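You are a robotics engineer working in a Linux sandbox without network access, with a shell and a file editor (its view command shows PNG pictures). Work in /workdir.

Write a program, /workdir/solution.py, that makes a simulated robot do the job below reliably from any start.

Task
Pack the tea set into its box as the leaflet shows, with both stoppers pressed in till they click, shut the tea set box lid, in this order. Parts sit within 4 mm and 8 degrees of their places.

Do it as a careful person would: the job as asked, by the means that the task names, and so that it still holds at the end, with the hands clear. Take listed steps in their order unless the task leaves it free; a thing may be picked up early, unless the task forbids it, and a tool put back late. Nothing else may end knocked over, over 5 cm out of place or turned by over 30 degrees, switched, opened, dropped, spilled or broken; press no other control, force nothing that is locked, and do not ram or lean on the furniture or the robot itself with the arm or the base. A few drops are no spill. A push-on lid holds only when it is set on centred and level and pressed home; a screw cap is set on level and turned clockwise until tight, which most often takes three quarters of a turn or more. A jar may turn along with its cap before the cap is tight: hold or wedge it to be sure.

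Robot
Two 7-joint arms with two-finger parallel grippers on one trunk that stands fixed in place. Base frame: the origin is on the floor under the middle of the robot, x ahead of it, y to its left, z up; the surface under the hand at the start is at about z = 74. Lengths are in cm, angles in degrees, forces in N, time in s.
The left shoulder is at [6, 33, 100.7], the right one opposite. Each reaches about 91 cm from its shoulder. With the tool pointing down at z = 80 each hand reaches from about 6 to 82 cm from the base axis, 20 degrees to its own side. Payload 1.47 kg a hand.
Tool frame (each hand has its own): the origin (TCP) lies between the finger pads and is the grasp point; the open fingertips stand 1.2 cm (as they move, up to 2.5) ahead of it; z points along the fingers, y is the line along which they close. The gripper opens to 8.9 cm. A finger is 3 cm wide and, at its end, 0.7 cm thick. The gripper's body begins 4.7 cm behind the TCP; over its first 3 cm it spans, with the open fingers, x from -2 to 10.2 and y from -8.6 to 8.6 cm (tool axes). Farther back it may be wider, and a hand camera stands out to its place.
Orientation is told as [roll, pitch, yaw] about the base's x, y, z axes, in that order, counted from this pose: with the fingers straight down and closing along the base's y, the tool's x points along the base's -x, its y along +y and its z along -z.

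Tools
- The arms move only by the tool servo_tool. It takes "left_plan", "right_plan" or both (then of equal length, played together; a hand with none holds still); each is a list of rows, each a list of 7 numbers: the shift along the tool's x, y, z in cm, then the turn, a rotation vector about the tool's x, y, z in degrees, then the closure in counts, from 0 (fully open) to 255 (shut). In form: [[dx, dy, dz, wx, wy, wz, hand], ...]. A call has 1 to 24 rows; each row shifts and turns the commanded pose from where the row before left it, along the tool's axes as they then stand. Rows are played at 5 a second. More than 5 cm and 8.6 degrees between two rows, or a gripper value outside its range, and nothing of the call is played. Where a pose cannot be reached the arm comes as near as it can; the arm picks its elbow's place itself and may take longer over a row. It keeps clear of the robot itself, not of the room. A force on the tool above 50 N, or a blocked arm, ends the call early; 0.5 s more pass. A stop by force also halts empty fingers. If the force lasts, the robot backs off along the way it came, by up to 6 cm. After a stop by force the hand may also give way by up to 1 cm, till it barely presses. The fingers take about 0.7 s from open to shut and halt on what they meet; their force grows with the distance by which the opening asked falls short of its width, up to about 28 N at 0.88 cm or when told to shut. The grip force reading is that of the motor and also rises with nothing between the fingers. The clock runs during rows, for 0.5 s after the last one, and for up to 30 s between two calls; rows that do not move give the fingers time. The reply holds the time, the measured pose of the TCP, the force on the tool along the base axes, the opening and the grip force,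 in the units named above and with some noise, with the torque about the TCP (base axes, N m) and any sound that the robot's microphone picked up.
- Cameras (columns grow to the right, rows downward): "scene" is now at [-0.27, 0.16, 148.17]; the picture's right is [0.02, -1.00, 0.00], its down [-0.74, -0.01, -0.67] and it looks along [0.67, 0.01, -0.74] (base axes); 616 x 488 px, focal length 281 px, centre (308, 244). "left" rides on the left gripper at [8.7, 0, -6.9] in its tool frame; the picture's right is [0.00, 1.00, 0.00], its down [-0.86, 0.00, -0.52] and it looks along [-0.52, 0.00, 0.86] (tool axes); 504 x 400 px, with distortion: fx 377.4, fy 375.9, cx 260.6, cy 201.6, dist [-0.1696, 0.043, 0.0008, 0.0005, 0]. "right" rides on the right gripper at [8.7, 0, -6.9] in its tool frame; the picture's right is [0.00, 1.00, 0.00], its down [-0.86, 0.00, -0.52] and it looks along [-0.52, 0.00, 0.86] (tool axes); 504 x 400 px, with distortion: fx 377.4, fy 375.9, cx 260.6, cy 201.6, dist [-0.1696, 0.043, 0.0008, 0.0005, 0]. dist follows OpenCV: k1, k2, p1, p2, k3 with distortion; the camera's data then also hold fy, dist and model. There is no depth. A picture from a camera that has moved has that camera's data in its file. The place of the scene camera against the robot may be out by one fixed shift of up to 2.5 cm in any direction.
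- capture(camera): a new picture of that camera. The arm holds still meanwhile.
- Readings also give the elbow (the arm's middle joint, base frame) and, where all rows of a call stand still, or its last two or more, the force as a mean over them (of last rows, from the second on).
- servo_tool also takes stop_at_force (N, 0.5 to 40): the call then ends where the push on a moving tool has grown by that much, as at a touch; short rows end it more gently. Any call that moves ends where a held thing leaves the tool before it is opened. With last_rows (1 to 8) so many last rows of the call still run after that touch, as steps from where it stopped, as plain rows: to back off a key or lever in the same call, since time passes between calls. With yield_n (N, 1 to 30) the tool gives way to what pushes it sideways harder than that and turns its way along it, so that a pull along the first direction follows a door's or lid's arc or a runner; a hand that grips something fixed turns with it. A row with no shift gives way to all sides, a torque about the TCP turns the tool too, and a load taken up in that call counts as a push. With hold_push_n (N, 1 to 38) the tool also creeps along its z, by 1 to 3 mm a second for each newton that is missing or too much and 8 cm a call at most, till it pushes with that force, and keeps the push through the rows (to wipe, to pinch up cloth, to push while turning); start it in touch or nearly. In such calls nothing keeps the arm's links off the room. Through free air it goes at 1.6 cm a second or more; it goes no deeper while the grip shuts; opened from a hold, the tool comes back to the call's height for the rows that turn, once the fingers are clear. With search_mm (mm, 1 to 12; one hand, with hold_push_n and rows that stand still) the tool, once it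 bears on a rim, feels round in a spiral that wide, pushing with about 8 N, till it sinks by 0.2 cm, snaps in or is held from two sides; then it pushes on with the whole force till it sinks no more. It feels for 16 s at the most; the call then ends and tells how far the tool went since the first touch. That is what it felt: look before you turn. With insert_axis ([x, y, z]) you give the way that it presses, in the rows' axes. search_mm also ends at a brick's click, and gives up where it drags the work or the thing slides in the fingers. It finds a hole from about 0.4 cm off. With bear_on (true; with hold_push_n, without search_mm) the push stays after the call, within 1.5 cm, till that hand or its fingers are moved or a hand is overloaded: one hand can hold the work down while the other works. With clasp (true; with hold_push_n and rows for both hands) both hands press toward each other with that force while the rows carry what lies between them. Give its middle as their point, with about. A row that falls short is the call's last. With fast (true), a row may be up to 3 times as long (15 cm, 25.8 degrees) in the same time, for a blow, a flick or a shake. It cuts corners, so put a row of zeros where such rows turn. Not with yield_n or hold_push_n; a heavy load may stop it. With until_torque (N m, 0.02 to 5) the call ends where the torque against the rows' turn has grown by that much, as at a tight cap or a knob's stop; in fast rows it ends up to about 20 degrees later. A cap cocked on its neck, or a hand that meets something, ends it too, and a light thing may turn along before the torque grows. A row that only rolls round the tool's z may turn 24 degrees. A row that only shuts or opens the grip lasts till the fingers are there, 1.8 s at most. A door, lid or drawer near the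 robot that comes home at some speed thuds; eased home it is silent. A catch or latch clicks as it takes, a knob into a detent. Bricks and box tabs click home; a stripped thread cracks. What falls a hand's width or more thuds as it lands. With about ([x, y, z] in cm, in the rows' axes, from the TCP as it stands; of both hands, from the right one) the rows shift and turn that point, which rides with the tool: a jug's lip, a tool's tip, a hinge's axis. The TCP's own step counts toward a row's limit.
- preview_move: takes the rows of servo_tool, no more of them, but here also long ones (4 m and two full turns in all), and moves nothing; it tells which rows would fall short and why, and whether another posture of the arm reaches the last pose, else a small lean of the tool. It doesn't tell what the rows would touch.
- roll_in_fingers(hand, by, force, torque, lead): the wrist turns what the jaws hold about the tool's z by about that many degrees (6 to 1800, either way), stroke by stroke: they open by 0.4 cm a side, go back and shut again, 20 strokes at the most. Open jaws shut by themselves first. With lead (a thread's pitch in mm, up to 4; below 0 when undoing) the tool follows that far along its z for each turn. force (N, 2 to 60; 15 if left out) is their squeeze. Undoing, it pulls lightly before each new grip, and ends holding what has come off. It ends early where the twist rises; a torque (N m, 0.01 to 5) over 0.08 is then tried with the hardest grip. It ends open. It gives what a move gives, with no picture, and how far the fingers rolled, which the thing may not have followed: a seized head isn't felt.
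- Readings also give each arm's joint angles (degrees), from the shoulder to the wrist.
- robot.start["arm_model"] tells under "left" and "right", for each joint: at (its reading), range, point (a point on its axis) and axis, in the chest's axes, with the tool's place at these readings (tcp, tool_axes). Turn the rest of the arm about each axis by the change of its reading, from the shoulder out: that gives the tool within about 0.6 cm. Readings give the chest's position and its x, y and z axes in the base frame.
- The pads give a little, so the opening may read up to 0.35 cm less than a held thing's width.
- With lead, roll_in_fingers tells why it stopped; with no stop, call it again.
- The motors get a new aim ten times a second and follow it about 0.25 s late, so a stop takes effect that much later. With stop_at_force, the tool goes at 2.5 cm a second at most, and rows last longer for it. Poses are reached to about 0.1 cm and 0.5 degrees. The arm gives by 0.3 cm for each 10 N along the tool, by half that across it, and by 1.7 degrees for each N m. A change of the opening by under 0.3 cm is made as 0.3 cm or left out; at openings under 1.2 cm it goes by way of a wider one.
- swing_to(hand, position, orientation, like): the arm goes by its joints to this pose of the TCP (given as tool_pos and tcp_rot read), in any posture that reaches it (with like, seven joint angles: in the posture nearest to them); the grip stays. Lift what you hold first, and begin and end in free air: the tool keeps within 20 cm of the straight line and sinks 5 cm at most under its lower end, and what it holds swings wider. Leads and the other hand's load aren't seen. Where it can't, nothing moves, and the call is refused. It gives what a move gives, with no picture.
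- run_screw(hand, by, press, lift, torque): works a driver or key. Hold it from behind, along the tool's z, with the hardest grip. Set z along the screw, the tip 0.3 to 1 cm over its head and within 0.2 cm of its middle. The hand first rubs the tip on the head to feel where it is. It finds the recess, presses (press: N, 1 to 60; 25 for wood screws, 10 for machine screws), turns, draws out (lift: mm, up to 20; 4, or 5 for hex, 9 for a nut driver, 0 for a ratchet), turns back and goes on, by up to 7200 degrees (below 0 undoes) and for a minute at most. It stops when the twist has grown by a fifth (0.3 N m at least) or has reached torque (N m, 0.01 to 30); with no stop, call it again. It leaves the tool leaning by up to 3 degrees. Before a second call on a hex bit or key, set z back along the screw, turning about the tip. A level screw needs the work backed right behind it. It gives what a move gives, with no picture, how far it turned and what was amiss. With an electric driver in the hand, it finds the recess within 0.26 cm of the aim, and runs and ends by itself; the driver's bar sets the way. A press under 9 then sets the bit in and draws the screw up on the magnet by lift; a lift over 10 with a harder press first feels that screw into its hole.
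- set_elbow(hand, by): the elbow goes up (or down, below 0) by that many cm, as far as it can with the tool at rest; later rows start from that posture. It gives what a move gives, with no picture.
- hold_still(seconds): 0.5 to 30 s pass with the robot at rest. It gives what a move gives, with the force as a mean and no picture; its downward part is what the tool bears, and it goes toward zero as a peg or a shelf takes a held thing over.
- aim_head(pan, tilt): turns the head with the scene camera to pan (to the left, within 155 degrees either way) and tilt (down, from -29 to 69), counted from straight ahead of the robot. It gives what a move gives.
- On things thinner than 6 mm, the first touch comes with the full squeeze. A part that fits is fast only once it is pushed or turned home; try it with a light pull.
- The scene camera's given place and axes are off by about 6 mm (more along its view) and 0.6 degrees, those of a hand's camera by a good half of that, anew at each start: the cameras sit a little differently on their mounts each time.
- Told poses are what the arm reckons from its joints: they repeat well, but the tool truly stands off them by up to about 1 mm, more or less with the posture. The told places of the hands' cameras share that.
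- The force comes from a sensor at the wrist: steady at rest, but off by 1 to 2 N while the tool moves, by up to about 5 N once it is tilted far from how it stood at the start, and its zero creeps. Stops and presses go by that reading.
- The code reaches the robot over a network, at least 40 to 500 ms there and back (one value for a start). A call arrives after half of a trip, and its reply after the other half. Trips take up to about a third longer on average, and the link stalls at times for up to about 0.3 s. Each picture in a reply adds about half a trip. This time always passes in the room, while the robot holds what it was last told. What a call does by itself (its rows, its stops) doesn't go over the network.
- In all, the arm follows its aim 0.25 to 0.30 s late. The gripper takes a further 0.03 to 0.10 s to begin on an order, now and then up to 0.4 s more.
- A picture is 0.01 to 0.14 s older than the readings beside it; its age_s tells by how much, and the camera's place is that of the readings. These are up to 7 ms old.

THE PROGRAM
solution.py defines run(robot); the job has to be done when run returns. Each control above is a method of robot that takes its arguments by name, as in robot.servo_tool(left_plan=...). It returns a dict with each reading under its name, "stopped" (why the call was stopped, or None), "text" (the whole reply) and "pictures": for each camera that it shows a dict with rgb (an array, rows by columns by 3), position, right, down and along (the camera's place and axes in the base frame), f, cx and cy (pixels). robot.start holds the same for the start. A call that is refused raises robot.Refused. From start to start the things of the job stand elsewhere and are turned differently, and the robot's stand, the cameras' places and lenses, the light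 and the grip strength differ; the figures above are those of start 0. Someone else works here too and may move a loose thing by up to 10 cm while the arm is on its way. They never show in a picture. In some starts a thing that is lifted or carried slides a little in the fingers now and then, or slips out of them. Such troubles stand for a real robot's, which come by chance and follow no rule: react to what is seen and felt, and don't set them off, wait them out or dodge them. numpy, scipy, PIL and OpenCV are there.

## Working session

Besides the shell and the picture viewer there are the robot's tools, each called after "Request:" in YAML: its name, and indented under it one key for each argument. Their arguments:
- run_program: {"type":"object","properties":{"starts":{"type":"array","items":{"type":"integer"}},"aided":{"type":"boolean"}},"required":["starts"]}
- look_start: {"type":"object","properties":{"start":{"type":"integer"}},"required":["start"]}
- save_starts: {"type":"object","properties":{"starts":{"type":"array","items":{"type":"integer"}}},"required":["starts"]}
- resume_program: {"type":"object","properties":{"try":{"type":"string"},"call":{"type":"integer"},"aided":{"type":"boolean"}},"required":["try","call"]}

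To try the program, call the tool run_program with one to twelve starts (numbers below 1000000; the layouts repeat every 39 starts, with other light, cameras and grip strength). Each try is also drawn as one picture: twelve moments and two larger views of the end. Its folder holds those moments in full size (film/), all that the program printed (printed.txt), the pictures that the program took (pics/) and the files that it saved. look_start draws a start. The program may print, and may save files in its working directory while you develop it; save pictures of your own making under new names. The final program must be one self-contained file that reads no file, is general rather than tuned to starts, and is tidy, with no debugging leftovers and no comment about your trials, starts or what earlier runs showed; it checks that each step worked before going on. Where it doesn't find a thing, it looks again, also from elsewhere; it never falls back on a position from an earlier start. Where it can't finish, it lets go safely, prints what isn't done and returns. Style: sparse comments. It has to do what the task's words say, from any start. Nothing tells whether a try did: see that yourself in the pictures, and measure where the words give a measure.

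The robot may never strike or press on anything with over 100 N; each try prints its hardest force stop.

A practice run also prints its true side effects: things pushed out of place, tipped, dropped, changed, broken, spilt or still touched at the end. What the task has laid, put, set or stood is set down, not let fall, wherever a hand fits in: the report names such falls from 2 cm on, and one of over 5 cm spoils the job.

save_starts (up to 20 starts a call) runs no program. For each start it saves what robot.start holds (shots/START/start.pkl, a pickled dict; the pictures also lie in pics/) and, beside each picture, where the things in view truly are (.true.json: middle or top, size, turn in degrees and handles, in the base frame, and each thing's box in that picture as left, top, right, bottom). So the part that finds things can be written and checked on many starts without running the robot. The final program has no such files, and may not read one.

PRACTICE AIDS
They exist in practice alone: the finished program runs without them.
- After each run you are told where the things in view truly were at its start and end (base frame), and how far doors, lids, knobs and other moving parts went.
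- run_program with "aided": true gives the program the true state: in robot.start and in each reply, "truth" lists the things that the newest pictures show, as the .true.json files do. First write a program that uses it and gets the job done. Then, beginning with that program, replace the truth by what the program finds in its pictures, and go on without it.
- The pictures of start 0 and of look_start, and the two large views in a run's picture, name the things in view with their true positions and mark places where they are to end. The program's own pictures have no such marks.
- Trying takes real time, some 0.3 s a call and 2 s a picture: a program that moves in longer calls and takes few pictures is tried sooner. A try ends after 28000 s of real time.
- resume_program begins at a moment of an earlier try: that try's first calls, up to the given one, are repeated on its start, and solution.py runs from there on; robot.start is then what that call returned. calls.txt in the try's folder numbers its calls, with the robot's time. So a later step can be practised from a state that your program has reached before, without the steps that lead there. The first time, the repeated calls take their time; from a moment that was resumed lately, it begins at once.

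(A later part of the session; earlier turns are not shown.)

```bash
cd /workdir/dev; python3 - <<'E'
s=open('sc.py').read()
a=s.index("            F=[");b=s.index("            T,a=max")
s=s[:a]+'''            F=[fit_part(views,SCOOP,S0,(0.3,0.3,0.24,2,4,4),(0.5,0.25,0.12))]+[fit_part(views,SCOOP,S0@frame((0,y,0),t),(0.3,0.3,0.24,2,4,4),(0.12,0.1)) for y,t in grid((-0.1,0,0.1),(-1,0,1))]
'''+s[b:]
open('sc.py','w').write(s)
E
time ./py sc.py 047 048 050 | cut -d'|' -f1,2,3 | awk '{print $1,$2,$9,$10,$11,$12,$13,$14,$15,$16,$17,$18,$19}'
```

```text
047_start10 58 0.98 [0.15 1.35] | 1.00 [ 0.32 -3.64]   
047_start12 53 1.00 [0.03 0.12] | 0.98 [ 0.28 -3.4 ]  
047_start4 50 0.99 [-0. 0.15] | 0.98 [ 0.25 -3.11]   
047_start5 58 1.00 [-0.01 -0.44] | 0.99 [ 0.25 -3.22]   
047_start53 57 0.98 [-0.04 -0.32] | 0.99 [ 0.25 -3.23]   
047_start7 51 0.99 [0. 0.56] | 1.00 [ 0.28 -2.47]   
047_start8 52 0.98 [-0.04 -0.03] | 0.99 [ 0.25 -2.59]   
047_start9 59 0.99 [0.01 0.02] | 0.98 [ 0.26 -3.38]   
048_start133 58 0.98 [0.03 0.17] | 0.96 [ 0.32 -2.59]   
048_start133 63 0.90 [0.04 0.34] | 0.72 [ 0.02 -1.92]   
048_start134 47 1.00 [0.08 0.44] | 0.99 [ 0.37 -3.06]   
048_start135 47 0.99 [-0.05 -0.13] | 0.99 [ 0.23 -2.78]   
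048_start136 63 0.98 [-0.08 0.33] | 0.99 [ 0.21 -2.67]   
048_start137 52 0.97 [-0.01 0.09] | 0.97 [ 0.28 -2.83]   
048_start137 57 1.00 [-0.07 0.32] | 1.00 [ 0.22 -2.41]   
048_start138 49 0.99 [-0.04 -0.23] | 1.00 [ 0.24 -3.22]   
048_start139 55 1.00 [ 0.01 -0.04] | 0.98 [ 0.27 -3.41]  
048_start140 56 0.97 [ 0.03 -0.08] | 0.99 [ 0.3 -2.42]  
048_start144 68 0.99 [ 0.01 -0.59] | 1.00 [ 0.27 -3.33]  
050_start141 50 1.00 [ 0.02 -0.08] | 1.00 [ 0.3 -3. ] 
050_start145 51 0.99 [0.02 0.54] | 0.99 [ 0.26 -2.67]   
050_start146 46 0.99 [0.01 0.07] | 0.99 [ 0.29 -3.11]   
050_start148 78 0.99 [ 0.01 -0.66] | 0.99 [ 0.3 -3.22]  
050_start149 60 0.98 [ 0.04 -0.51] | 0.99 [ 0.31 -2.56]  
050_start150 82 1.00 [0.02 0.29] | 0.99 [ 0.3 -2.73]   
050_start150 89 0.98 [0.05 0.22] | 0.97 [ 0.34 -2.5 ]  
050_start151 84 1.00 [0.11 0.19] | 0.99 [-0.11 -2.43]    
050_start152 53 0.99 [ 0.05 -0.74] | 0.98 [ 0.32 -3.4 ] 
050_start153 53 0.98 [ 0.01 -0.55] | 0.99 [ 0.29 -3.31]  
050_start155 63 1.00 [-0. -0.07] | 0.98 [ 0.23 -3. ]  
real	0m7.697s
user	0m13.363s
sys	0m0.257s
```

```bash
cd /workdir/dev; cat > c30.py <<'E'
from ed import *
sub(G,'''        part.pose, agree = fit_part(views, kind, part.pose, spread, (0.5, 0.25, 0.12))
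''','''        fits = [fit_part(views, kind, part.pose, spread, (0.5, 0.25, 0.12))]
        if kind is SCOOP:       # its edges are easily mistaken for those of its slot
            fits += [fit_part(views, kind, part.pose @ frame((0, y, 0), turn), spread, (0.12, 0.1))
                     for y, turn in grid((-0.1, 0, 0.1), (-1, 0, 1))]
        part.pose, agree = max(fits, key=lambda found: found[1])
''')
E
python3 c30.py; sh build.sh; grep -n "!!" ../runs/050_start148/trace.txt; ls ../runs/050_start148 ../runs/050_start148/film
```

```text
96:!! Setback: the white caddy is not where it was seen
495:!! Setback: no grip for the scoop
751:!! The tea set is packed and the lid is shut.
../runs/050_start148:
calls.txt
film
film.png
map.npz
pics
pics.pkl
printed.txt
solution.py
trace.txt

../runs/050_start148/film:
00_0s.png
01_37s.png
02_61s.png
03_105s.png
04_153s.png
05_215s.png
06_273s.png
07_376s.png
08_520s.png
09_676s.png
10_750s.png
11_830s.png
```

View /workdir/runs/050_start148/film.png

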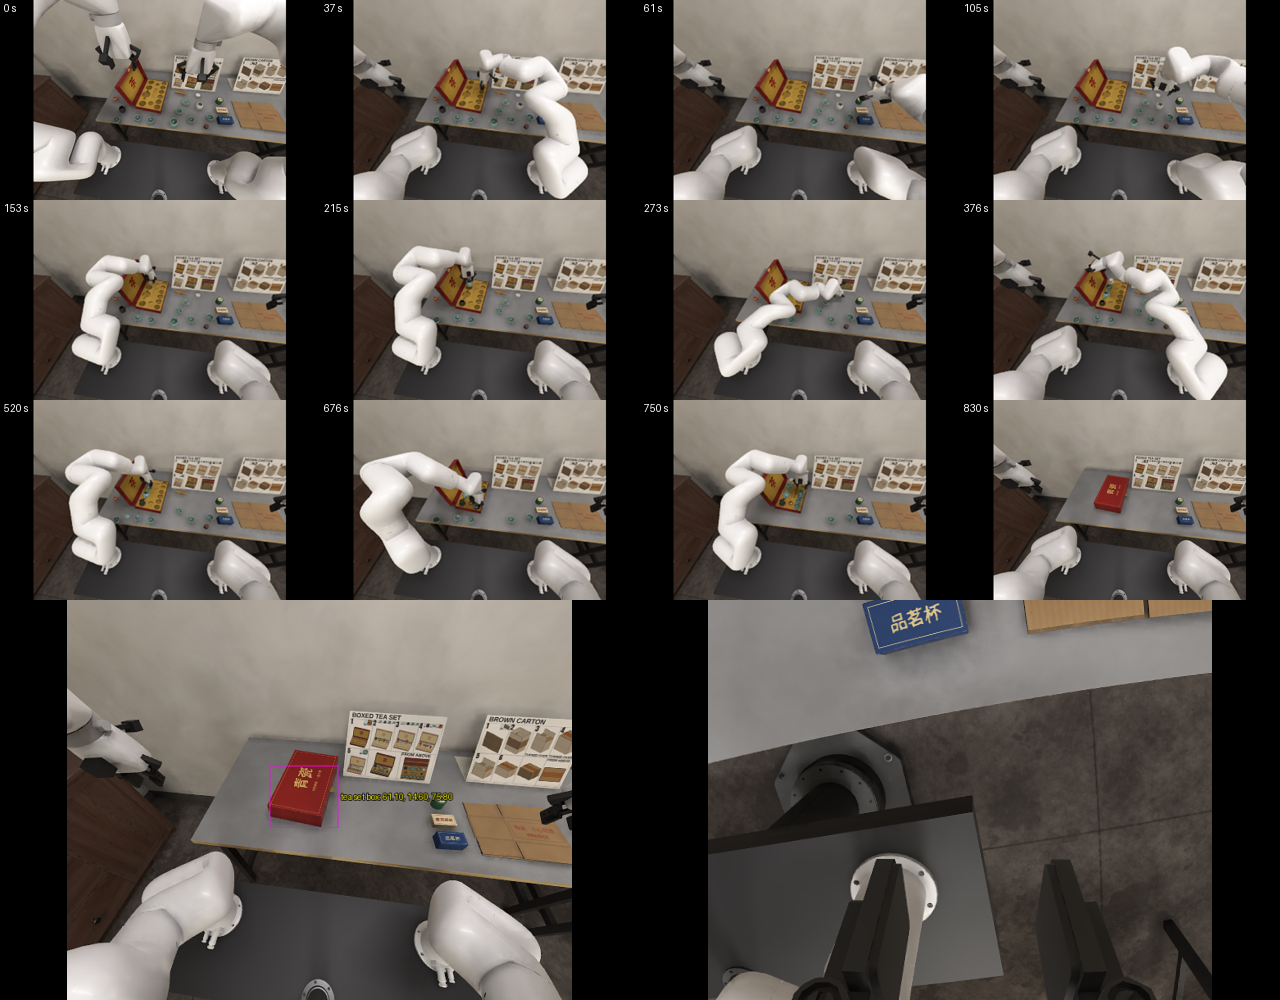

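```bash
cd /workdir; ls dev | tr '\n' ' '; ls runs | head -20 | tr '\n' ' '; ls runs/00[1-6]*/ | head -80 | tr '\n' ' '
```

```text
b1.py b2.py b3.py b4.py b5.py b6.py b7.py b8.py ba.py ba2.py build.sh c1.py c10.py c11.py c12.py c13.py c14.py c15.py c16.py c17.py c18.py c19.py c2.py c20.py c21.py c22.py c23.py c24.py c25.py c25b.py c26.py c27.py c28.py c29.py c3.py c30.py c4.py c5.py c6.py c7.py c8.py c9.py cal0.pkl cam.py close.py col.py crop.py cturn.py d1.py d2.py d3.py d4.py d5.py d6.py d7.py d8.py data.py e1.py e2.py ed.py ed1.py exp_common.py false.png feat.py feat2.py feat3.py fin.py flip.py grid.py k0.py kin.py la.py lay.py lay2.py lay3.py lib0.py load.py lv.py m0.png m1.png m2.png m3.png miss.png mk.py mkclose.py mkexp.py mkset.py mock.py mont.py mont2.py ortho.py pics.py pit2.py pot2.py potset.py prof.py prof2.py pset.py pt.py pt2.py py replay.py resume.py sc.py sc2.py show.py side.py side2.py sl.pkl sl.py sl2.py st1.py stubs.py sumrun.py t.py t1.py t2.py t3.py t4.py t69.py tany.py tany2.py tbox.py tclose.py tclose2.py tdet.py tgrip.py thead.py tlid.py tlid3.py tlid4.py tlid5.py tlid6.py tlip.py tlip2.py tload.py tno.py tplan.py tpolar.py tr.sh trace.py treach.py ts2.py tscene.py tscoop.py tsit.py tturn.py tworld.py ty1.py ty2.py ty3.py v.png v1.py v2.png 002_start1 004_start0 005_start0 007_start0 008_start24 009_start24 009_start27 010_start0 010_start27 010_start7 011_start10 011_start12 011_start15 011_start19 011_start21 011_start23 011_start25 011_start31 011_start32 011_start33 runs/002_start1/: pics  runs/004_start0/: calls.txt film film.png pics printed.txt solution.py  runs/005_start0/: calls.txt film film.png pics printed.txt solution.py 
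```

```bash
cd /workdir; ls runs/004_start0/pics runs/005_start0/pics | tr '\n' ' '; cat runs/004_start0/solution.py | tail -30
```

```text
runs/004_start0/pics: 000_left.json 000_left.png 000_right.json 000_right.png 000_scene.json 000_scene.png 002_right.json 002_right.png 004_right.json 004_right.png 007_right.json 007_right.png 009_right.json 009_right.png 014_scene.json 014_scene.png  runs/005_start0/pics: 000_left.json 000_left.png 000_right.json 000_right.png 000_scene.json 000_scene.png 004_right.json 004_right.png 006_right.json 006_right.png 009_right.json 009_right.png 011_right.json 011_right.png 014_right.json 014_right.png 018_right.json 018_right.png 020_right.json 020_right.png 022_right.json 022_right.png 025_right.json 025_right.png 027_right.json 027_right.png 029_right.json 029_right.png 032_right.json 032_right.png 037_left.json 037_left.png 040_left.json 040_left.png 042_left.json 042_left.png 045_left.json 045_left.png 047_left.json 047_left.png 049_left.json 049_left.png 053_left.json 053_left.png 055_left.json 055_left.png 058_left.json 058_left.png 060_left.json 060_left.png     def move(s,h,p,R,step=4.5,grip=None,**k):
        rows=s.rows(h,p,R,step,grip=grip)
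        for i in range(0,len(rows),24):
            s.st=s.r.servo_tool(**{h+'_plan':rows[i:i+24]},**k)
            if s.st['stopped']: print('STOP',s.st['stopped']);break
        return s.st
    def cap(s,c):
        s.st2=s.r.capture(camera=c); return s.st2
def run(robot):
    b=B(robot)
    print([a for a in dir(robot) if not a.startswith('__')])
    t=time.time()
    r=b.move('right',[45,-30,110],rot_of([0,-20,0]))
    print(time.time()-t, r['text'], list(r['pictures']), list(r))
    t=time.time()
    r=b.cap('right'); print(time.time()-t, r['text'], list(r))
    r=b.move('right',[62,-30,102],rot_of([0,-35,0]))
    r=b.cap('right')
    r=b.move('right',[72,-24,98],rot_of([0,-35,0]))
    r=b.cap('right')
    r=b.move('right',[72,-38,98],rot_of([0,-35,0]))
    r=b.cap('right')
    r=b.move('right',[45,-38,110],rot_of([0,0,0]))
    r=b.move('left',[35,40,115],rot_of([0,0,0]))
    r=b.move('right',[25,-38,115],rot_of([0,0,0]))
    r=b.cap('scene')
    print(r['text'])
    print(r.get('truth'))
    r=robot.preview_move(left_plan=[[-50,0,35,0,0,0,0],[-10,0,0,0,0,0,0]])
    print(r)
```

```bash
cd /workdir/dev; python3 -c "
import cv2,numpy as np
a=[cv2.resize(cv2.imread('../runs/004_start0/pics/%s_right.png'%n)[::-1,::-1],None,fx=1.8,fy=1.8,interpolation=cv2.INTER_CUBIC) for n in ('007','009')]
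cv2.imwrite('v.png',np.hstack(a))"
```

```text
(no output)
```

View /workdir/dev/v.png

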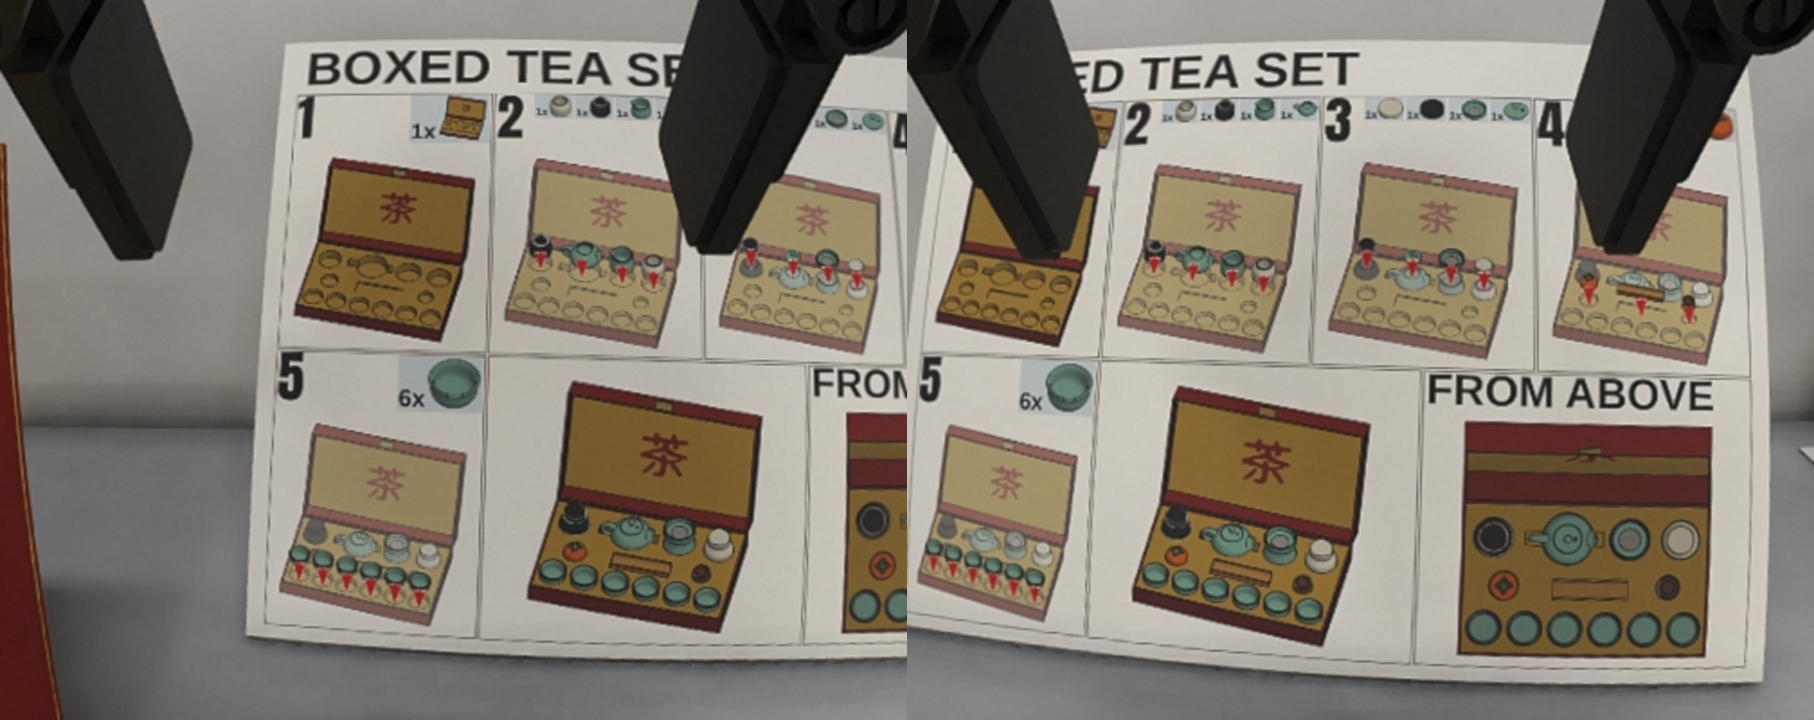

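Request:
run_program:
  starts: [155,156,157,158,159,160,161,162,163,164]
  aided: true

```text
start 155: the program ran to its end; ended at 754 s after 521 calls; force stops 0; side effects: none; picture: runs/051_start155/film.png
truly, at the start (base frame, cm): tea set box middle [58.8, -8.5, 75.8], turned -89.0 degrees; celadon pot middle [68.4, 30.4, 76.4], turned -36.0 degrees; celadon pot lid middle [75.2, 12.1, 75.4], turned 118.0 degrees; celadon pitcher middle [42.5, -43.4, 76.6], turned -142.0 degrees; celadon strainer middle [73.4, -43.5, 75.2], turned 7.0 degrees; small caddy middle [57.7, 29.8, 76.5], turned 93.0 degrees; small caddy middle [50.3, -34.2, 76.5], turned 87.0 degrees; celadon cup middle [51.6, 15.8, 75.5], turned 14.0 degrees; celadon cup middle [72.2, 19.4, 75.5], turned 168.0 degrees; celadon cup middle [39.7, -0.1, 75.5], turned -66.0 degrees; celadon cup middle [60.7, -37.0, 75.5], turned 134.0 degrees; celadon cup middle [40.1, -12.8, 75.5], turned 60.0 degrees; celadon cup middle [66.9, -53.6, 75.5], turned 102.0 degrees; clay tea pet middle [41.4, 31.7, 75.4], turned 90.0 degrees; clay lid rest middle [57.1, -50.0, 75.3], turned -107.0 degrees; bamboo scoop middle [74.2, -31.7, 74.7], turned -93.0 degrees
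truly, at the end (base frame, cm): tea set box middle [58.8, -8.5, 75.8], turned -88.0 degrees; celadon pitcher middle [64.9, -14.4, 77.4], turned -87.0 degrees; small caddy middle [65.1, -22.1, 77.3], turned 88.0 degrees; celadon cup middle [52.3, -23.4, 77.4], turned 139.0 degrees; celadon cup middle [51.8, -11.6, 77.4], turned 136.0 degrees; celadon cup middle [52.0, -17.4, 77.4], turned 104.0 degrees; clay lid rest middle [58.2, -20.5, 77.5], turned -105.0 degrees; bamboo scoop middle [57.6, -9.1, 77.5], turned -88.0 degrees; caddy stopper middle [65.1, -22.1, 80.1], turned -141.0 degrees; tea set box lid middle [58.7, -8.5, 81.1], turned to -0.0 degrees (shut 0.0, open 108.0); cup box middle [45.5, -64.5, 76.2], turned -87.0 degrees
truly, parts that move: tea set box lid turns from 0 (shut) to 108 (open) degrees: -0 at the start, -0 to -0 on the way, -0 at the end
[61] Setback: the black caddy is not where it was seen
[117] Setback: lifting the pot was stopped: stopped in row 3 (left hand): the held thing left the tool; the commanded pose is now the measured one
[134] Setback: lifting the pot was stopped: stopped in row 3 (left hand): the held thing left the tool; the commanded pose is now the measured one
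[151] Setback: lifting the pot was stopped: stopped in row 3 (left hand): the held thing left the tool; the commanded pose is now the measured one
[521] The tea set is packed and the lid is shut.
calls 521 pics 100 cpu 62

start 156: the program ran to its end; ended at 609 s after 407 calls; force stops 0; side effects: none; picture: runs/051_start156/film.png
truly, at the start (base frame, cm): tea set box middle [56.5, 5.6, 75.8], turned -88.0 degrees; celadon pot middle [64.1, 32.8, 76.4], turned -117.0 degrees; celadon pitcher middle [69.2, -37.2, 76.6], turned 175.0 degrees; celadon strainer middle [40.4, -30.1, 75.2], turned 56.0 degrees; small caddy middle [83.7, 30.9, 76.5], turned 15.0 degrees; small caddy middle [57.8, -36.2, 76.5], turned 163.0 degrees; celadon cup middle [47.7, 43.6, 75.5], turned 175.0 degrees; celadon cup middle [51.9, 29.8, 75.5], turned -87.0 degrees; celadon cup middle [43.2, 30.6, 75.5], turned 148.0 degrees; celadon cup middle [38.8, -10.7, 75.5], turned 126.0 degrees; celadon cup middle [55.6, -19.6, 75.5], turned 71.0 degrees; celadon cup middle [43.1, -20.7, 75.5], turned -48.0 degrees; clay tea pet middle [39.6, 21.5, 75.4], turned 4.0 degrees; clay lid rest middle [43.4, -39.0, 75.3], turned -105.0 degrees; bamboo scoop middle [68.6, -21.6, 74.7], turned -62.0 degrees; caddy stopper middle [40.4, 41.1, 75.1], turned 120.0 degrees
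truly, at the end (base frame, cm): tea set box middle [56.6, 5.6, 75.8], turned -88.0 degrees; celadon pot middle [62.4, 9.4, 77.2], turned -87.0 degrees; celadon pot lid middle [62.5, 8.6, 80.0], turned -88.0 degrees; celadon pitcher middle [62.8, -0.3, 77.4], turned -88.0 degrees; celadon strainer middle [62.8, -0.3, 80.2], turned 57.0 degrees; small caddy middle [61.9, 19.4, 77.3], turned 2.0 degrees; small caddy middle [63.1, -7.9, 77.3], turned -165.0 degrees; celadon cup middle [49.4, 8.2, 77.4], turned -168.0 degrees; celadon cup middle [49.6, 2.4, 77.4], turned 150.0 degrees; celadon cup middle [49.1, 14.1, 77.4], turned -156.0 degrees; celadon cup middle [49.8, -3.4, 77.4], turned -45.0 degrees; bamboo scoop middle [55.1, 5.1, 77.5], turned -88.0 degrees; caddy stopper middle [61.9, 19.4, 80.1], turned 123.0 degrees; caddy stopper middle [63.1, -7.9, 80.1], turned -166.0 degrees; tea set box lid middle [56.5, 5.6, 81.1], turned to -0.0 degrees (shut 0.0, open 108.0); cup box middle [45.5, -54.5, 76.2], turned -87.0 degrees
truly, parts that move: tea set box lid turns from 0 (shut) to 108 (open) degrees: -0 at the start, -0 to -0 on the way, -0 at the end
[407] The tea set is packed and the lid is shut.
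calls 407 pics 76 cpu 48

start 157: the program ran to its end; ended at 622 s after 373 calls; force stops 0; side effects: none; picture: runs/051_start157/film.png
truly, at the start (base frame, cm): tea set box middle [45.1, -5.3, 75.8], turned -90.0 degrees; celadon pot middle [64.2, 17.1, 76.4], turned 40.0 degrees; celadon pot lid middle [50.9, 24.6, 75.4], turned -2.0 degrees; celadon pitcher middle [51.0, -31.0, 76.6], turned -63.0 degrees; celadon strainer middle [62.3, -32.1, 75.2], turned 54.0 degrees; small caddy middle [31.8, 21.4, 76.5], turned -128.0 degrees; small caddy middle [42.3, -52.3, 76.5], turned 105.0 degrees; celadon cup middle [28.5, -1.1, 75.5], turned -75.0 degrees; celadon cup middle [42.4, 21.4, 75.5], turned -2.0 degrees; celadon cup middle [33.2, 30.4, 75.5], turned -120.0 degrees; celadon cup middle [49.5, -41.4, 75.5], turned 59.0 degrees; celadon cup middle [36.7, -31.0, 75.5], turned 76.0 degrees; celadon cup middle [31.7, -40.0, 75.5], turned 31.0 degrees; clay tea pet middle [67.0, 30.4, 75.4], turned -111.0 degrees; clay lid rest middle [53.6, -49.8, 75.3], turned 173.0 degrees; bamboo scoop middle [62.4, -49.2, 74.7], turned -71.0 degrees
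truly, at the end (base frame, cm): tea set box middle [45.1, -5.3, 75.8], turned -90.0 degrees; celadon pot middle [51.3, -1.7, 77.2], turned -91.0 degrees; celadon pitcher middle [51.1, -11.4, 77.4], turned -91.0 degrees; celadon strainer middle [51.0, -11.5, 80.2], turned 53.0 degrees; small caddy middle [51.2, -19.1, 77.3], turned 105.0 degrees; celadon cup middle [38.0, 9.3, 77.4], turned -74.0 degrees; celadon cup middle [38.0, 3.4, 77.4], turned -1.0 degrees; celadon cup middle [38.1, -2.4, 77.4], turned -120.0 degrees; clay tea pet middle [44.2, 6.6, 77.6], turned -89.0 degrees; bamboo scoop middle [43.9, -5.8, 77.5], turned -90.0 degrees; caddy stopper middle [51.2, -19.1, 80.1], turned 38.0 degrees; tea set box lid middle [45.1, -5.3, 81.1], turned to -0.0 degrees (shut 0.0, open 108.0); cup box middle [35.5, -64.5, 76.2], turned -87.0 degrees; tea brick middle [45.0, -64.5, 75.3], turned -87.0 degrees
truly, parts that move: tea set box lid turns from 0 (shut) to 108 (open) degrees: -0 at the start, -0 to -0 on the way, -0 at the end
[373] The tea set is packed and the lid is shut.
calls 373 pics 74 cpu 40

start 158: the program ran to its end; ended at 625 s after 370 calls; force stops 0; side effects: none; picture: runs/051_start158/film.png
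truly, at the start (base frame, cm): tea set box middle [46.8, -1.5, 75.8], turned -91.0 degrees; celadon pot middle [65.6, 35.8, 76.4], turned 66.0 degrees; celadon pot lid middle [45.3, 22.4, 75.4], turned -139.0 degrees; celadon pitcher middle [50.4, -27.3, 76.6], turned 12.0 degrees; celadon strainer middle [54.6, -38.3, 75.2], turned -61.0 degrees; small caddy middle [47.2, 30.1, 76.5], turned 95.0 degrees; small caddy middle [39.3, -27.6, 76.5], turned 48.0 degrees; celadon cup middle [64.5, 23.0, 75.5], turned 77.0 degrees; celadon cup middle [34.2, 27.4, 75.5], turned 54.0 degrees; celadon cup middle [29.5, 11.0, 75.5], turned 42.0 degrees; celadon cup middle [29.7, -14.4, 75.5], turned 92.0 degrees; celadon cup middle [40.1, -47.5, 75.5], turned -106.0 degrees; celadon cup middle [44.5, -38.2, 75.5], turned 66.0 degrees; clay tea pet middle [31.6, 35.9, 75.4], turned 138.0 degrees; clay lid rest middle [33.3, -39.2, 75.3], turned -125.0 degrees; bamboo scoop middle [62.5, -32.8, 74.7], turned -91.0 degrees
truly, at the end (base frame, cm): tea set box middle [46.8, -1.5, 75.8], turned -91.0 degrees; small caddy middle [52.7, -15.3, 77.3], turned 46.0 degrees; celadon cup middle [39.5, -16.1, 77.4], turned 30.0 degrees; celadon cup middle [39.6, -10.2, 77.4], turned -76.0 degrees; celadon cup middle [39.7, -4.3, 77.4], turned 66.0 degrees; clay lid rest middle [45.8, -13.5, 77.5], turned -125.0 degrees; tea set box lid middle [46.8, -1.5, 81.1], turned to -0.0 degrees (shut 0.0, open 108.0); cup box middle [35.5, -59.5, 76.2], turned -87.0 degrees; tea brick middle [45.0, -59.5, 75.3], turned -87.0 degrees
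truly, parts that move: tea set box lid turns from 0 (shut) to 108 (open) degrees: -0 at the start, -0 to -0 on the way, -0 at the end
[118] Setback: the white stopper is not where it was seen
[370] The tea set is packed and the lid is shut.
calls 370 pics 74 cpu 40

start 159: the program ran to its end; ended at 840 s after 440 calls; force stops 0; side effects: none; picture: runs/051_start159/film.png
truly, at the start (base frame, cm): tea set box middle [70.0, 4.5, 75.8], turned -94.0 degrees; celadon pot middle [86.0, 35.2, 76.4], turned -88.0 degrees; celadon pot lid middle [68.9, 29.1, 75.4], turned -174.0 degrees; celadon pitcher middle [72.2, -20.6, 76.6], turned 83.0 degrees; celadon strainer middle [78.0, -40.3, 75.2], turned -128.0 degrees; small caddy middle [74.1, 38.5, 76.5], turned -108.0 degrees; small caddy middle [51.4, -30.0, 76.5], turned -132.0 degrees; celadon cup middle [51.5, 43.2, 75.5], turned 24.0 degrees; celadon cup middle [75.5, 30.0, 75.5], turned 177.0 degrees; celadon cup middle [48.0, 27.4, 75.5], turned 100.0 degrees; celadon cup middle [55.6, -20.2, 75.5], turned 75.0 degrees; celadon cup middle [73.2, -29.4, 75.5], turned -53.0 degrees; celadon cup middle [61.8, -34.0, 75.5], turned 179.0 degrees; clay tea pet middle [64.6, 42.2, 75.4], turned 24.0 degrees; clay lid rest middle [52.8, -40.8, 75.3], turned 54.0 degrees; bamboo scoop middle [81.9, -28.5, 74.7], turned -92.0 degrees
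truly, at the end (base frame, cm): tea set box middle [70.0, 4.5, 75.8], turned -94.0 degrees; celadon pot middle [86.0, 35.2, 76.4], turned -88.0 degrees; celadon pot lid middle [68.9, 29.1, 75.4], turned -174.0 degrees; celadon pitcher middle [72.2, -20.6, 76.6], turned 83.0 degrees; celadon strainer middle [78.0, -40.3, 75.2], turned -128.0 degrees; small caddy middle [76.8, 17.7, 77.3], turned -111.0 degrees; small caddy middle [51.4, -30.0, 76.5], turned -132.0 degrees; celadon cup middle [51.5, 43.2, 75.5], turned 24.0 degrees; celadon cup middle [75.5, 30.0, 75.5], turned 177.0 degrees; celadon cup middle [48.0, 27.4, 75.5], turned 100.0 degrees; celadon cup middle [52.1, -21.0, 75.5], turned 51.0 degrees; celadon cup middle [73.2, -29.4, 75.5], turned -53.0 degrees; celadon cup middle [61.8, -34.0, 75.5], turned 179.0 degrees; clay tea pet middle [64.6, 42.2, 75.4], turned 24.0 degrees; clay lid rest middle [52.8, -40.8, 75.3], turned 54.0 degrees; bamboo scoop middle [81.9, -28.5, 74.7], turned -92.0 degrees
[231] Setback: no pitcher was found
[312] Setback: no pitcher was found
[394] Setback: no pitcher was found
aborted
calls 440 pics 150 cpu 157

start 160: the program ran to its end; ended at 979 s after 589 calls; force stops 0; side effects: none; picture: runs/051_start160/film.png
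truly, at the start (base frame, cm): tea set box middle [66.1, -5.8, 75.8], turned -91.0 degrees; celadon pot middle [86.5, 33.0, 76.4], turned -74.0 degrees; celadon pot lid middle [78.0, 18.8, 75.4], turned 164.0 degrees; celadon pitcher middle [70.7, -31.9, 76.6], turned -111.0 degrees; celadon strainer middle [71.8, -51.6, 75.2], turned 21.0 degrees; small caddy middle [61.6, 36.6, 76.5], turned -82.0 degrees; small caddy middle [68.7, -41.6, 76.5], turned 152.0 degrees; celadon cup middle [50.6, 20.1, 75.5], turned 129.0 degrees; celadon cup middle [61.9, 28.9, 75.5], turned 85.0 degrees; celadon cup middle [50.3, 29.5, 75.5], turned 12.0 degrees; celadon cup middle [49.2, -3.6, 75.5], turned 33.0 degrees; celadon cup middle [58.0, -30.0, 75.5], turned 86.0 degrees; celadon cup middle [49.4, -49.2, 75.5], turned 125.0 degrees; clay tea pet middle [77.4, 30.3, 75.4], turned -179.0 degrees; clay lid rest middle [61.3, -51.6, 75.3], turned 86.0 degrees; bamboo scoop middle [81.5, -42.0, 74.7], turned 108.0 degrees
truly, at the end (base frame, cm): tea set box middle [65.5, -5.6, 75.8], turned -92.0 degrees; celadon pot middle [86.5, 33.0, 76.4], turned -74.0 degrees; celadon pot lid middle [78.0, 18.8, 75.4], turned 164.0 degrees; celadon pitcher middle [70.7, -31.9, 76.6], turned -111.0 degrees; celadon strainer middle [71.8, -51.6, 75.2], turned 21.0 degrees; small caddy middle [61.6, 36.6, 76.5], turned -82.0 degrees; small caddy middle [71.1, -19.5, 77.3], turned 180.0 degrees; celadon cup middle [50.6, 20.1, 75.5], turned 129.0 degrees; celadon cup middle [61.9, 28.9, 75.5], turned 85.0 degrees; celadon cup middle [50.3, 29.5, 75.5], turned 12.0 degrees; celadon cup middle [49.2, -3.6, 75.5], turned 33.0 degrees; celadon cup middle [58.0, -30.0, 75.5], turned 86.0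 degrees; celadon cup middle [49.4, -49.2, 75.5], turned 125.0 degrees; clay tea pet middle [77.4, 30.3, 75.4], turned -179.0 degrees; clay lid rest middle [61.3, -51.6, 75.3], turned 86.0 degrees; bamboo scoop middle [81.5, -42.0, 74.7], turned 108.0 degrees
[218] Setback: no black caddy was found
[427] Setback: no black caddy was found
aborted
calls 589 pics 150 cpu 120

start 161: the program ran to its end; ended at 590 s after 387 calls; force stops 0; side effects: none; picture: runs/051_start161/film.png
truly, at the start (base frame, cm): tea set box middle [63.7, 9.3, 75.8], turned -91.0 degrees; celadon pot middle [79.8, 41.4, 76.4], turned -126.0 degrees; celadon pot lid middle [43.9, 35.8, 75.4], turned 92.0 degrees; celadon pitcher middle [67.2, -13.9, 76.6], turned 102.0 degrees; celadon strainer middle [74.9, -33.6, 75.2], turned 123.0 degrees; small caddy middle [65.9, 44.6, 76.5], turned 85.0 degrees; small caddy middle [64.2, -24.4, 76.5], turned 19.0 degrees; celadon cup middle [52.2, 32.4, 75.5], turned 93.0 degrees; celadon cup middle [54.4, 44.6, 75.5], turned 101.0 degrees; celadon cup middle [68.7, 35.9, 75.5], turned 51.0 degrees; celadon cup middle [58.9, -14.0, 75.5], turned 85.0 degrees; celadon cup middle [42.0, -28.4, 75.5], turned 12.0 degrees; celadon cup middle [50.5, -21.4, 75.5], turned -152.0 degrees; clay tea pet middle [46.4, 44.2, 75.4], turned -99.0 degrees; clay lid rest middle [59.3, -37.1, 75.3], turned -30.0 degrees; bamboo scoop middle [76.3, -16.6, 74.7], turned 103.0 degrees
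truly, at the end (base frame, cm): tea set box middle [63.7, 9.3, 75.8], turned -91.0 degrees; celadon pot middle [70.0, 12.7, 77.2], turned -91.0 degrees; celadon pot lid middle [69.9, 11.9, 80.0], turned -92.0 degrees; celadon pitcher middle [69.6, 3.1, 77.4], turned -91.0 degrees; celadon strainer middle [69.6, 3.0, 80.2], turned 136.0 degrees; small caddy middle [70.0, 22.7, 77.3], turned 56.0 degrees; small caddy middle [69.5, -4.5, 77.3], turned 48.0 degrees; celadon cup middle [57.0, 18.3, 77.4], turned 91.0 degrees; celadon cup middle [56.8, 12.4, 77.4], turned 65.0 degrees; celadon cup middle [56.4, 0.7, 77.4], turned 84.0 degrees; celadon cup middle [56.6, 6.6, 77.4], turned -79.0 degrees; bamboo scoop middle [62.5, 8.9, 77.5], turned 88.0 degrees; caddy stopper middle [70.0, 22.7, 80.1], turned 21.0 degrees; caddy stopper middle [69.5, -4.5, 80.1], turned -165.0 degrees; tea set box lid middle [63.7, 9.3, 81.1], turned to -0.0 degrees (shut 0.0, open 108.0); cup box middle [50.5, -49.5, 76.2], turned -87.0 degrees
truly, parts that move: tea set box lid turns from 0 (shut) to 108 (open) degrees: -0 at the start, -0 to -0 on the way, -0 at the end
[387] The tea set is packed and the lid is shut.
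calls 387 pics 77 cpu 40

start 162: the program ran to its end; ended at 663 s after 415 calls; force stops 0; side effects: none; picture: runs/051_start162/film.png
truly, at the start (base frame, cm): tea set box middle [55.0, -1.0, 75.8], turned -90.0 degrees; celadon pot middle [80.2, 22.2, 76.4], turned -146.0 degrees; celadon pot lid middle [60.6, 22.7, 75.4], turned 159.0 degrees; celadon pitcher middle [60.0, -25.4, 76.6], turned 42.0 degrees; celadon strainer middle [47.4, -40.9, 75.2], turned -77.0 degrees; small caddy middle [49.4, 26.7, 76.5], turned -71.0 degrees; small caddy middle [65.3, -44.4, 76.5], turned -152.0 degrees; celadon cup middle [38.4, 12.0, 75.5], turned -28.0 degrees; celadon cup middle [38.5, 24.0, 75.5], turned 42.0 degrees; celadon cup middle [47.7, 37.7, 75.5], turned 159.0 degrees; celadon cup middle [48.8, -24.9, 75.5], turned -106.0 degrees; celadon cup middle [47.7, -32.6, 75.5], turned 88.0 degrees; celadon cup middle [36.9, -26.2, 75.5], turned -21.0 degrees; clay tea pet middle [68.6, 23.3, 75.4], turned -84.0 degrees; clay lid rest middle [64.3, -36.0, 75.3], turned -80.0 degrees; bamboo scoop middle [71.2, -28.1, 74.7], turned -99.0 degrees
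truly, at the end (base frame, cm): tea set box middle [55.1, -0.9, 75.8], turned -90.0 degrees; celadon pot middle [61.1, 2.7, 77.2], turned -90.0 degrees; celadon pot lid middle [61.1, 2.0, 80.0], turned -92.0 degrees; celadon pitcher middle [61.1, -7.0, 77.4], turned -88.0 degrees; celadon strainer middle [61.2, -7.0, 80.2], turned -76.0 degrees; small caddy middle [61.2, 12.8, 77.3], turned -72.0 degrees; small caddy middle [61.3, -14.6, 77.3], turned -157.0 degrees; bamboo scoop middle [53.9, -1.5, 77.5], turned -90.0 degrees; caddy stopper middle [61.2, 12.8, 80.1], turned 112.0 degrees; caddy stopper middle [61.3, -14.6, 80.1], turned -82.0 degrees; tea set box lid middle [55.1, -0.9, 81.1], turned to -0.0 degrees (shut 0.0, open 108.0); cup box middle [45.5, -59.5, 76.2], turned -87.0 degrees
truly, parts that move: tea set box lid turns from 0 (shut) to 108 (open) degrees: -0 at the start, -0 to -0 on the way, -0 at the end
[49] Setback: the white caddy is not where it was seen
[415] The tea set is packed and the lid is shut.
calls 415 pics 81 cpu 53

start 163: the program ran to its end; ended at 736 s after 442 calls; force stops 0; side effects: none; picture: runs/051_start163/film.png
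truly, at the start (base frame, cm): tea set box middle [59.7, 6.1, 75.8], turned 91.0 degrees; celadon pot middle [69.4, 42.2, 76.4], turned -11.0 degrees; celadon pot lid middle [75.6, 30.9, 75.4], turned 167.0 degrees; celadon pitcher middle [35.6, -24.4, 76.6], turned 148.0 degrees; celadon strainer middle [59.1, -37.9, 75.2], turned -33.0 degrees; small caddy middle [49.3, 34.6, 76.5], turned 104.0 degrees; small caddy middle [43.4, -15.3, 76.5], turned -174.0 degrees; celadon cup middle [40.4, 6.0, 75.5], turned -168.0 degrees; celadon cup middle [58.5, 33.1, 75.5], turned -167.0 degrees; celadon cup middle [41.2, 25.4, 75.5], turned 102.0 degrees; celadon cup middle [52.4, -27.2, 75.5], turned 15.0 degrees; celadon cup middle [39.9, -35.3, 75.5], turned -172.0 degrees; celadon cup middle [33.9, -6.1, 75.5], turned -100.0 degrees; clay tea pet middle [45.5, 43.6, 75.4], turned -136.0 degrees; clay lid rest middle [33.0, -37.9, 75.3], turned 139.0 degrees; bamboo scoop middle [66.3, -18.4, 74.7], turned 171.0 degrees
truly, at the end (base frame, cm): tea set box middle [59.7, 6.1, 75.8], turned 91.0 degrees; celadon pot middle [53.7, 2.3, 77.2], turned 89.0 degrees; celadon pot lid middle [53.7, 3.2, 80.0], turned 93.0 degrees; celadon pitcher middle [53.6, 12.1, 77.4], turned 91.0 degrees; celadon strainer middle [53.7, 11.9, 80.2], turned -33.0 degrees; small caddy middle [53.9, -7.7, 77.3], turned 106.0 degrees; small caddy middle [53.4, 19.7, 77.3], turned -7.0 degrees; clay tea pet middle [60.9, -5.9, 77.6], turned -88.0 degrees; clay lid rest middle [60.4, 18.2, 77.5], turned 140.0 degrees; bamboo scoop middle [61.0, 6.6, 77.5], turned -89.0 degrees; caddy stopper middle [53.9, -7.7, 80.1], turned 53.0 degrees; caddy stopper middle [53.4, 19.7, 80.1], turned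 92.0 degrees; tea set box lid middle [59.7, 6.1, 81.1], turned to -0.0 degrees (shut 0.0, open 108.0); cup box middle [40.5, -49.5, 76.2], turned -87.0 degrees; tea brick middle [50.0, -49.5, 75.3], turned -87.0 degrees; brown carton left bottom flap middle [40.8, -68.0, 74.8], turned to 0.0 degrees (shut 90.0, open 0.0)
truly, parts that move: tea set box lid turns from 0 (shut) to 108 (open) degrees: -0 at the start, -0 to -0 on the way, -0 at the end; brown carton left bottom flap turns from 90 (shut) to 0 (open) degrees: 0 at the start, 0 to 0 on the way, 0 at the end
[276] Setback: the cup is not where it was seen
[440] The tea set is packed and the lid is shut.
calls 440 pics 83 cpu 41

start 164: the program ran to its end; ended at 851 s after 453 calls; force stops 0; side effects: none; picture: runs/051_start164/film.png
truly, at the start (base frame, cm): tea set box middle [61.1, -1.0, 75.8], turned 6.0 degrees; celadon pot middle [56.9, 33.2, 76.4], turned -99.0 degrees; celadon pitcher middle [63.9, -21.7, 76.6], turned 15.0 degrees; celadon strainer middle [34.8, -33.0, 75.2], turned 40.0 degrees; small caddy middle [47.4, 31.5, 76.5], turned -106.0 degrees; small caddy middle [32.4, -21.9, 76.5], turned 118.0 degrees; celadon cup middle [41.0, 19.7, 75.5], turned 104.0 degrees; celadon cup middle [37.5, 33.1, 75.5], turned 85.0 degrees; celadon cup middle [30.0, 16.5, 75.5], turned 128.0 degrees; celadon cup middle [43.9, -23.3, 75.5], turned 97.0 degrees; celadon cup middle [44.8, -34.2, 75.5], turned 16.0 degrees; celadon cup middle [35.6, -13.0, 75.5], turned 104.0 degrees; clay tea pet middle [30.6, 31.1, 75.4], turned -88.0 degrees; clay lid rest middle [55.3, -32.8, 75.3], turned -55.0 degrees; bamboo scoop middle [62.9, -43.2, 74.7], turned -73.0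 degrees; caddy stopper middle [50.4, 22.7, 75.1], turned -5.0 degrees
truly, at the end (base frame, cm): tea set box middle [61.1, -0.9, 75.8], turned 7.0 degrees; small caddy middle [46.9, 3.4, 77.3], turned -113.0 degrees; celadon cup middle [76.4, -6.4, 77.4], turned 72.0 degrees; celadon cup middle [47.4, -9.7, 77.4], turned 61.0 degrees; clay tea pet middle [49.4, -3.1, 77.6], turned -84.0 degrees; caddy stopper middle [46.9, 3.4, 80.1], turned 10.0 degrees; tea set box lid middle [61.1, -1.0, 81.1], turned to -0.0 degrees (shut 0.0, open 108.0); cup box middle [35.5, -59.5, 76.2], turned -87.0 degrees; tea brick middle [45.0, -59.5, 75.3], turned -87.0 degrees
truly, parts that move: tea set box lid turns from 0 (shut) to 108 (open) degrees: -0 at the start, -0 to -0 on the way, -0 at the end
[453] The tea set is packed and the lid is shut.
calls 453 pics 80 cpu 51
```

```bash
cd /workdir/dev; grep -n "note\|!!\|judge\|calibrate\b.*(\|any_way\|reach_for (" ../runs/051_start159/trace.txt | cut -c1-200 | awk -F: '{k=$2$3; if (k!=p) print; p=k}' | head -50; echo; grep -n "note\|!!\|judge\|calibrate\b.*(\|any_way\|reach_for (" ../runs/051_start160/trace.txt | cut -c1-200 | awk -F: '{k=$2$3; if (k!=p) print; p=k}' | head -40
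```

```text
19:  ## calibrate (array([ 0.23, -0.01,  0.11, -0.11, -0.2 ,  0.02]), array([ 0.03, -0.05]), array([69.95,  4.44, 74.  ]), -94.19)
34:  ## calibrate (array([ 0.35,  0.09,  0.46,  0.05, -0.08, -0.54]), array([-0.  , -0.04]), array([69.85,  4.62, 74.  ]), -93.54)
35:  ## note missing white caddy,black caddy,pitcher,pot,white stopper,black stopper,strainer,pot lid,lid rest,scoop,tea pet,cup,cup,cup,cup,cup,cup | extra 
37:  ## note missing white caddy,black caddy,pitcher,pot,black stopper,strainer,pot lid,lid rest,scoop,tea pet,cup,cup,cup,cup,cup,cup | extra 
39:  ## note missing white caddy,black caddy,pitcher,pot,black stopper,strainer,pot lid,lid rest,scoop,tea pet,cup,cup,cup,cup,cup | extra 
41:  ## note missing white caddy,black caddy,pitcher,pot,strainer,lid rest,scoop,tea pet,cup,cup,cup,cup | extra 
47:  ## note missing white caddy,black caddy,pitcher,pot,strainer,lid rest,scoop,tea pet,cup,cup,cup | extra black stopper
59:  ## note missing black caddy,pitcher,pot,strainer,scoop,tea pet,cup | extra black stopper
63:  ## note missing pitcher,pot,strainer,scoop,cup | extra 
94:    judge [('pot lid', 0.31, 1.0, [0.1, -0.13]), ('cup', 0.83, 1.0, [0.14, 0.08])]
95:  ## reach_for ('cup', array([ 55.58, -20.18,  74.  ]), 0, 'right', array([ 55.58, -20.18,  78.21, -30.  ,   0.  ]), array([ 52.  , -21.  ,  78.21, -33.54,   0.  ]), np.float64(0.0), ('true', [0.02
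106:  ## note missing pitcher,pot,strainer,scoop,cup | extra 
109:    judge [('pot lid', 0.36, 1.0, [0.08, -0.12]), ('cup', 0.88, 1.0, [-0.02, -0.03])]
110:  ## reach_for ('cup', array([ 52.04, -21.02,  74.  ]), 0, 'right', array([ 52.04, -21.02,  78.21, -30.  ,   0.  ]), array([ 52.  , -21.  ,  78.21, -33.54,   0.  ]), np.float64(0.0), ('true', [0.0
121:  ## note missing pitcher,pot,strainer,scoop,cup | extra 
124:    judge [('pot lid', 0.37, 1.0, [0.11, -0.1]), ('cup', 0.86, 1.0, [0.0, 0.01])]
125:  ## reach_for ('cup', array([ 52.  , -21.03,  74.  ]), 0, 'right', array([ 52.  , -21.03,  78.21, -30.  ,   0.  ]), array([ 52.  , -21.  ,  78.21, -33.54,   0.  ]), np.float64(0.0), ('true', [0.1
136:  ## note missing pitcher,pot,strainer,scoop,cup | extra 
139:    judge [('pot lid', 0.37, 1.0, [0.14, 0.01]), ('cup', 0.87, 1.0, [0.01, 0.02])]
140:  ## reach_for ('cup', array([ 52.07, -20.97,  74.  ]), 0, 'right', array([ 52.07, -20.97,  78.21, -30.  ,   0.  ]), array([ 52.  , -21.  ,  78.21, -33.54,   0.  ]), np.float64(0.0), ('true', [0.0
151:  ## note missing pitcher,pot,strainer,scoop,cup | extra 
154:    judge [('pot lid', 0.36, 1.0, [0.14, -0.03]), ('cup', 0.87, 1.0, [0.01, 0.01])]
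155:  ## reach_for ('cup', array([ 51.99, -20.99,  74.  ]), 0, 'right', array([ 51.99, -20.99,  78.21, -30.  ,   0.  ]), array([ 52.  , -21.  ,  78.21, -33.54,   0.  ]), np.float64(0.0), ('true', [0.1
166:  ## note missing pitcher,pot,strainer,scoop,cup | extra 
169:    judge [('pot lid', 0.37, 1.0, [0.07, -0.11]), ('cup', 0.84, 1.0, [-0.02, -0.03])]
170:  ## reach_for ('cup', array([ 51.98, -20.98,  74.  ]), 0, 'right', array([ 51.98, -20.98,  78.21, -30.  ,   0.  ]), array([ 52.  , -21.  ,  78.21, -33.54,   0.  ]), np.float64(0.0), ('true', [0.1
181:  ## note missing pitcher,pot,strainer,scoop,cup | extra 
184:    judge [('pot lid', 0.37, 1.0, [0.1, -0.09]), ('cup', 0.86, 1.0, [0.01, 0.02])]
185:  ## reach_for ('cup', array([ 52.05, -20.94,  74.  ]), 0, 'right', array([ 52.05, -20.94,  78.21, -30.  ,   0.  ]), array([ 52.  , -21.  ,  78.21, -33.54,   0.  ]), np.float64(0.0), ('true', [0.0
196:  ## note missing pitcher,pot,strainer,scoop,cup | extra 
201:    judge [('black caddy', 0.85, 1.0, [-0.02, 0.07]), ('black stopper', 1.01, 1.0, [-0.5, 0.4])]
202:  ## reach_for ('black caddy', array([74.16, 38.49, 74.  ]), 0, 'left', array([ 73.89,  38.64,  79.06, -30.  ,  36.  ]), array([ 76.42,  18.09,  79.86, -33.54,  36.  ]), np.float64(0.3), ('true', 
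230:  ## note missing pitcher,pot,strainer,scoop,cup | extra 
323:!! Setback: no pitcher was found
326:  ## note missing pitcher,pot,strainer,scoop,cup | extra 
390:  ## any_way_up pitcher True match 0.02 lean 96 dir -69 [ 50.27 -17.47  76.88]
393:  ## note missing pitcher,pot,strainer,scoop,cup | extra 
403:  ## note missing pitcher,pot,black stopper,strainer,scoop,cup | extra 
414:  ## note missing pitcher,pot,strainer,scoop,cup | extra 
436:!! Setback: no pitcher was found
439:  ## note missing pitcher,pot,strainer,pot lid,scoop,cup | extra 
442:  ## note missing pitcher,pot,strainer,scoop,cup | extra 
493:  ## any_way_up pitcher True match 0.07 lean 96 dir -118 [65.96 26.4  76.88]
500:  ## any_way_up pitcher True match 0.02 lean 96 dir 26 [68.57 32.41 76.88]
504:  ## note missing pitcher,pot,strainer,scoop,cup | extra 
523:  ## note missing pitcher,pot,black stopper,strainer,scoop,cup | extra 
529:  ## note missing pitcher,pot,strainer,scoop,cup | extra 
549:!! Setback: no pitcher was found
553:  ## note missing pitcher,pot,strainer,scoop,cup | extra 

18:  ## calibrate (array([ 0.24, -0.21,  0.16,  0.04, -0.37,  0.42]), array([0.  , 0.01]), array([66.13, -5.97, 74.  ]), -90.92)
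33:  ## calibrate (array([ 0.37,  0.13, -0.66,  0.4 , -0.13, -0.22]), array([-0.02,  0.02]), array([66.18, -5.89, 74.  ]), -90.88)
34:  ## note missing white caddy,black caddy,pitcher,pot,white stopper,black stopper,strainer,lid rest,scoop,tea pet,cup,cup,cup,cup,cup,cup | extra 
36:  ## note missing white caddy,black caddy,pitcher,pot,white stopper,black stopper,strainer,lid rest,scoop,tea pet,cup,cup,cup,cup,cup | extra 
40:  ## note missing white caddy,black caddy,pitcher,pot,white stopper,black stopper,strainer,lid rest,scoop,tea pet,cup,cup,cup,cup | extra 
44:  ## note missing black caddy,pitcher,pot,black stopper,strainer,tea pet,cup,cup | extra 
48:  ## note missing black caddy,pitcher,pot,black stopper,strainer,tea pet | extra 
51:  ## note missing black caddy,pitcher,pot,black stopper,strainer | extra 
55:  ## note missing black caddy,pot,black stopper | extra 
59:  ## note missing black caddy | extra 
71:  ## note missing black caddy,scoop | extra 
74:  ## note missing black caddy | extra 
88:  ## note missing black caddy,scoop | extra 
91:  ## note missing black caddy | extra 
116:    judge [('white caddy', 0.84, 1.0, [-0.06, 0.07])]
117:  ## reach_for ('white caddy', array([ 68.68, -41.62,  74.  ]), 0, 'right', array([ 68.79, -41.65,  79.16, -15.  ,  12.  ]), array([ 72.08, -19.65,  79.96,  14.12,  12.  ]), np.float64(0.0), ('tru
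147:  ## note missing black caddy | extra 
249:  ## note missing black caddy,scoop | extra 
263:  ## note missing black caddy | extra 
309:!! Setback: no black caddy was found
313:  ## note missing black caddy,cup | extra 
316:  ## note missing black caddy | extra 
499:  ## any_way_up black caddy True match 0.05 lean 90 dir 97 [68.64 14.63 76.77]
507:  ## any_way_up black caddy True match 0.03 lean 90 dir 29 [ 73.78 -29.68  76.77]
510:  ## note missing black caddy | extra 
571:!! Setback: no black caddy was found
574:  ## note missing black caddy | extra 
764:  ## any_way_up black caddy True match 0.03 lean 90 dir -92 [73.84 14.46 76.77]
```

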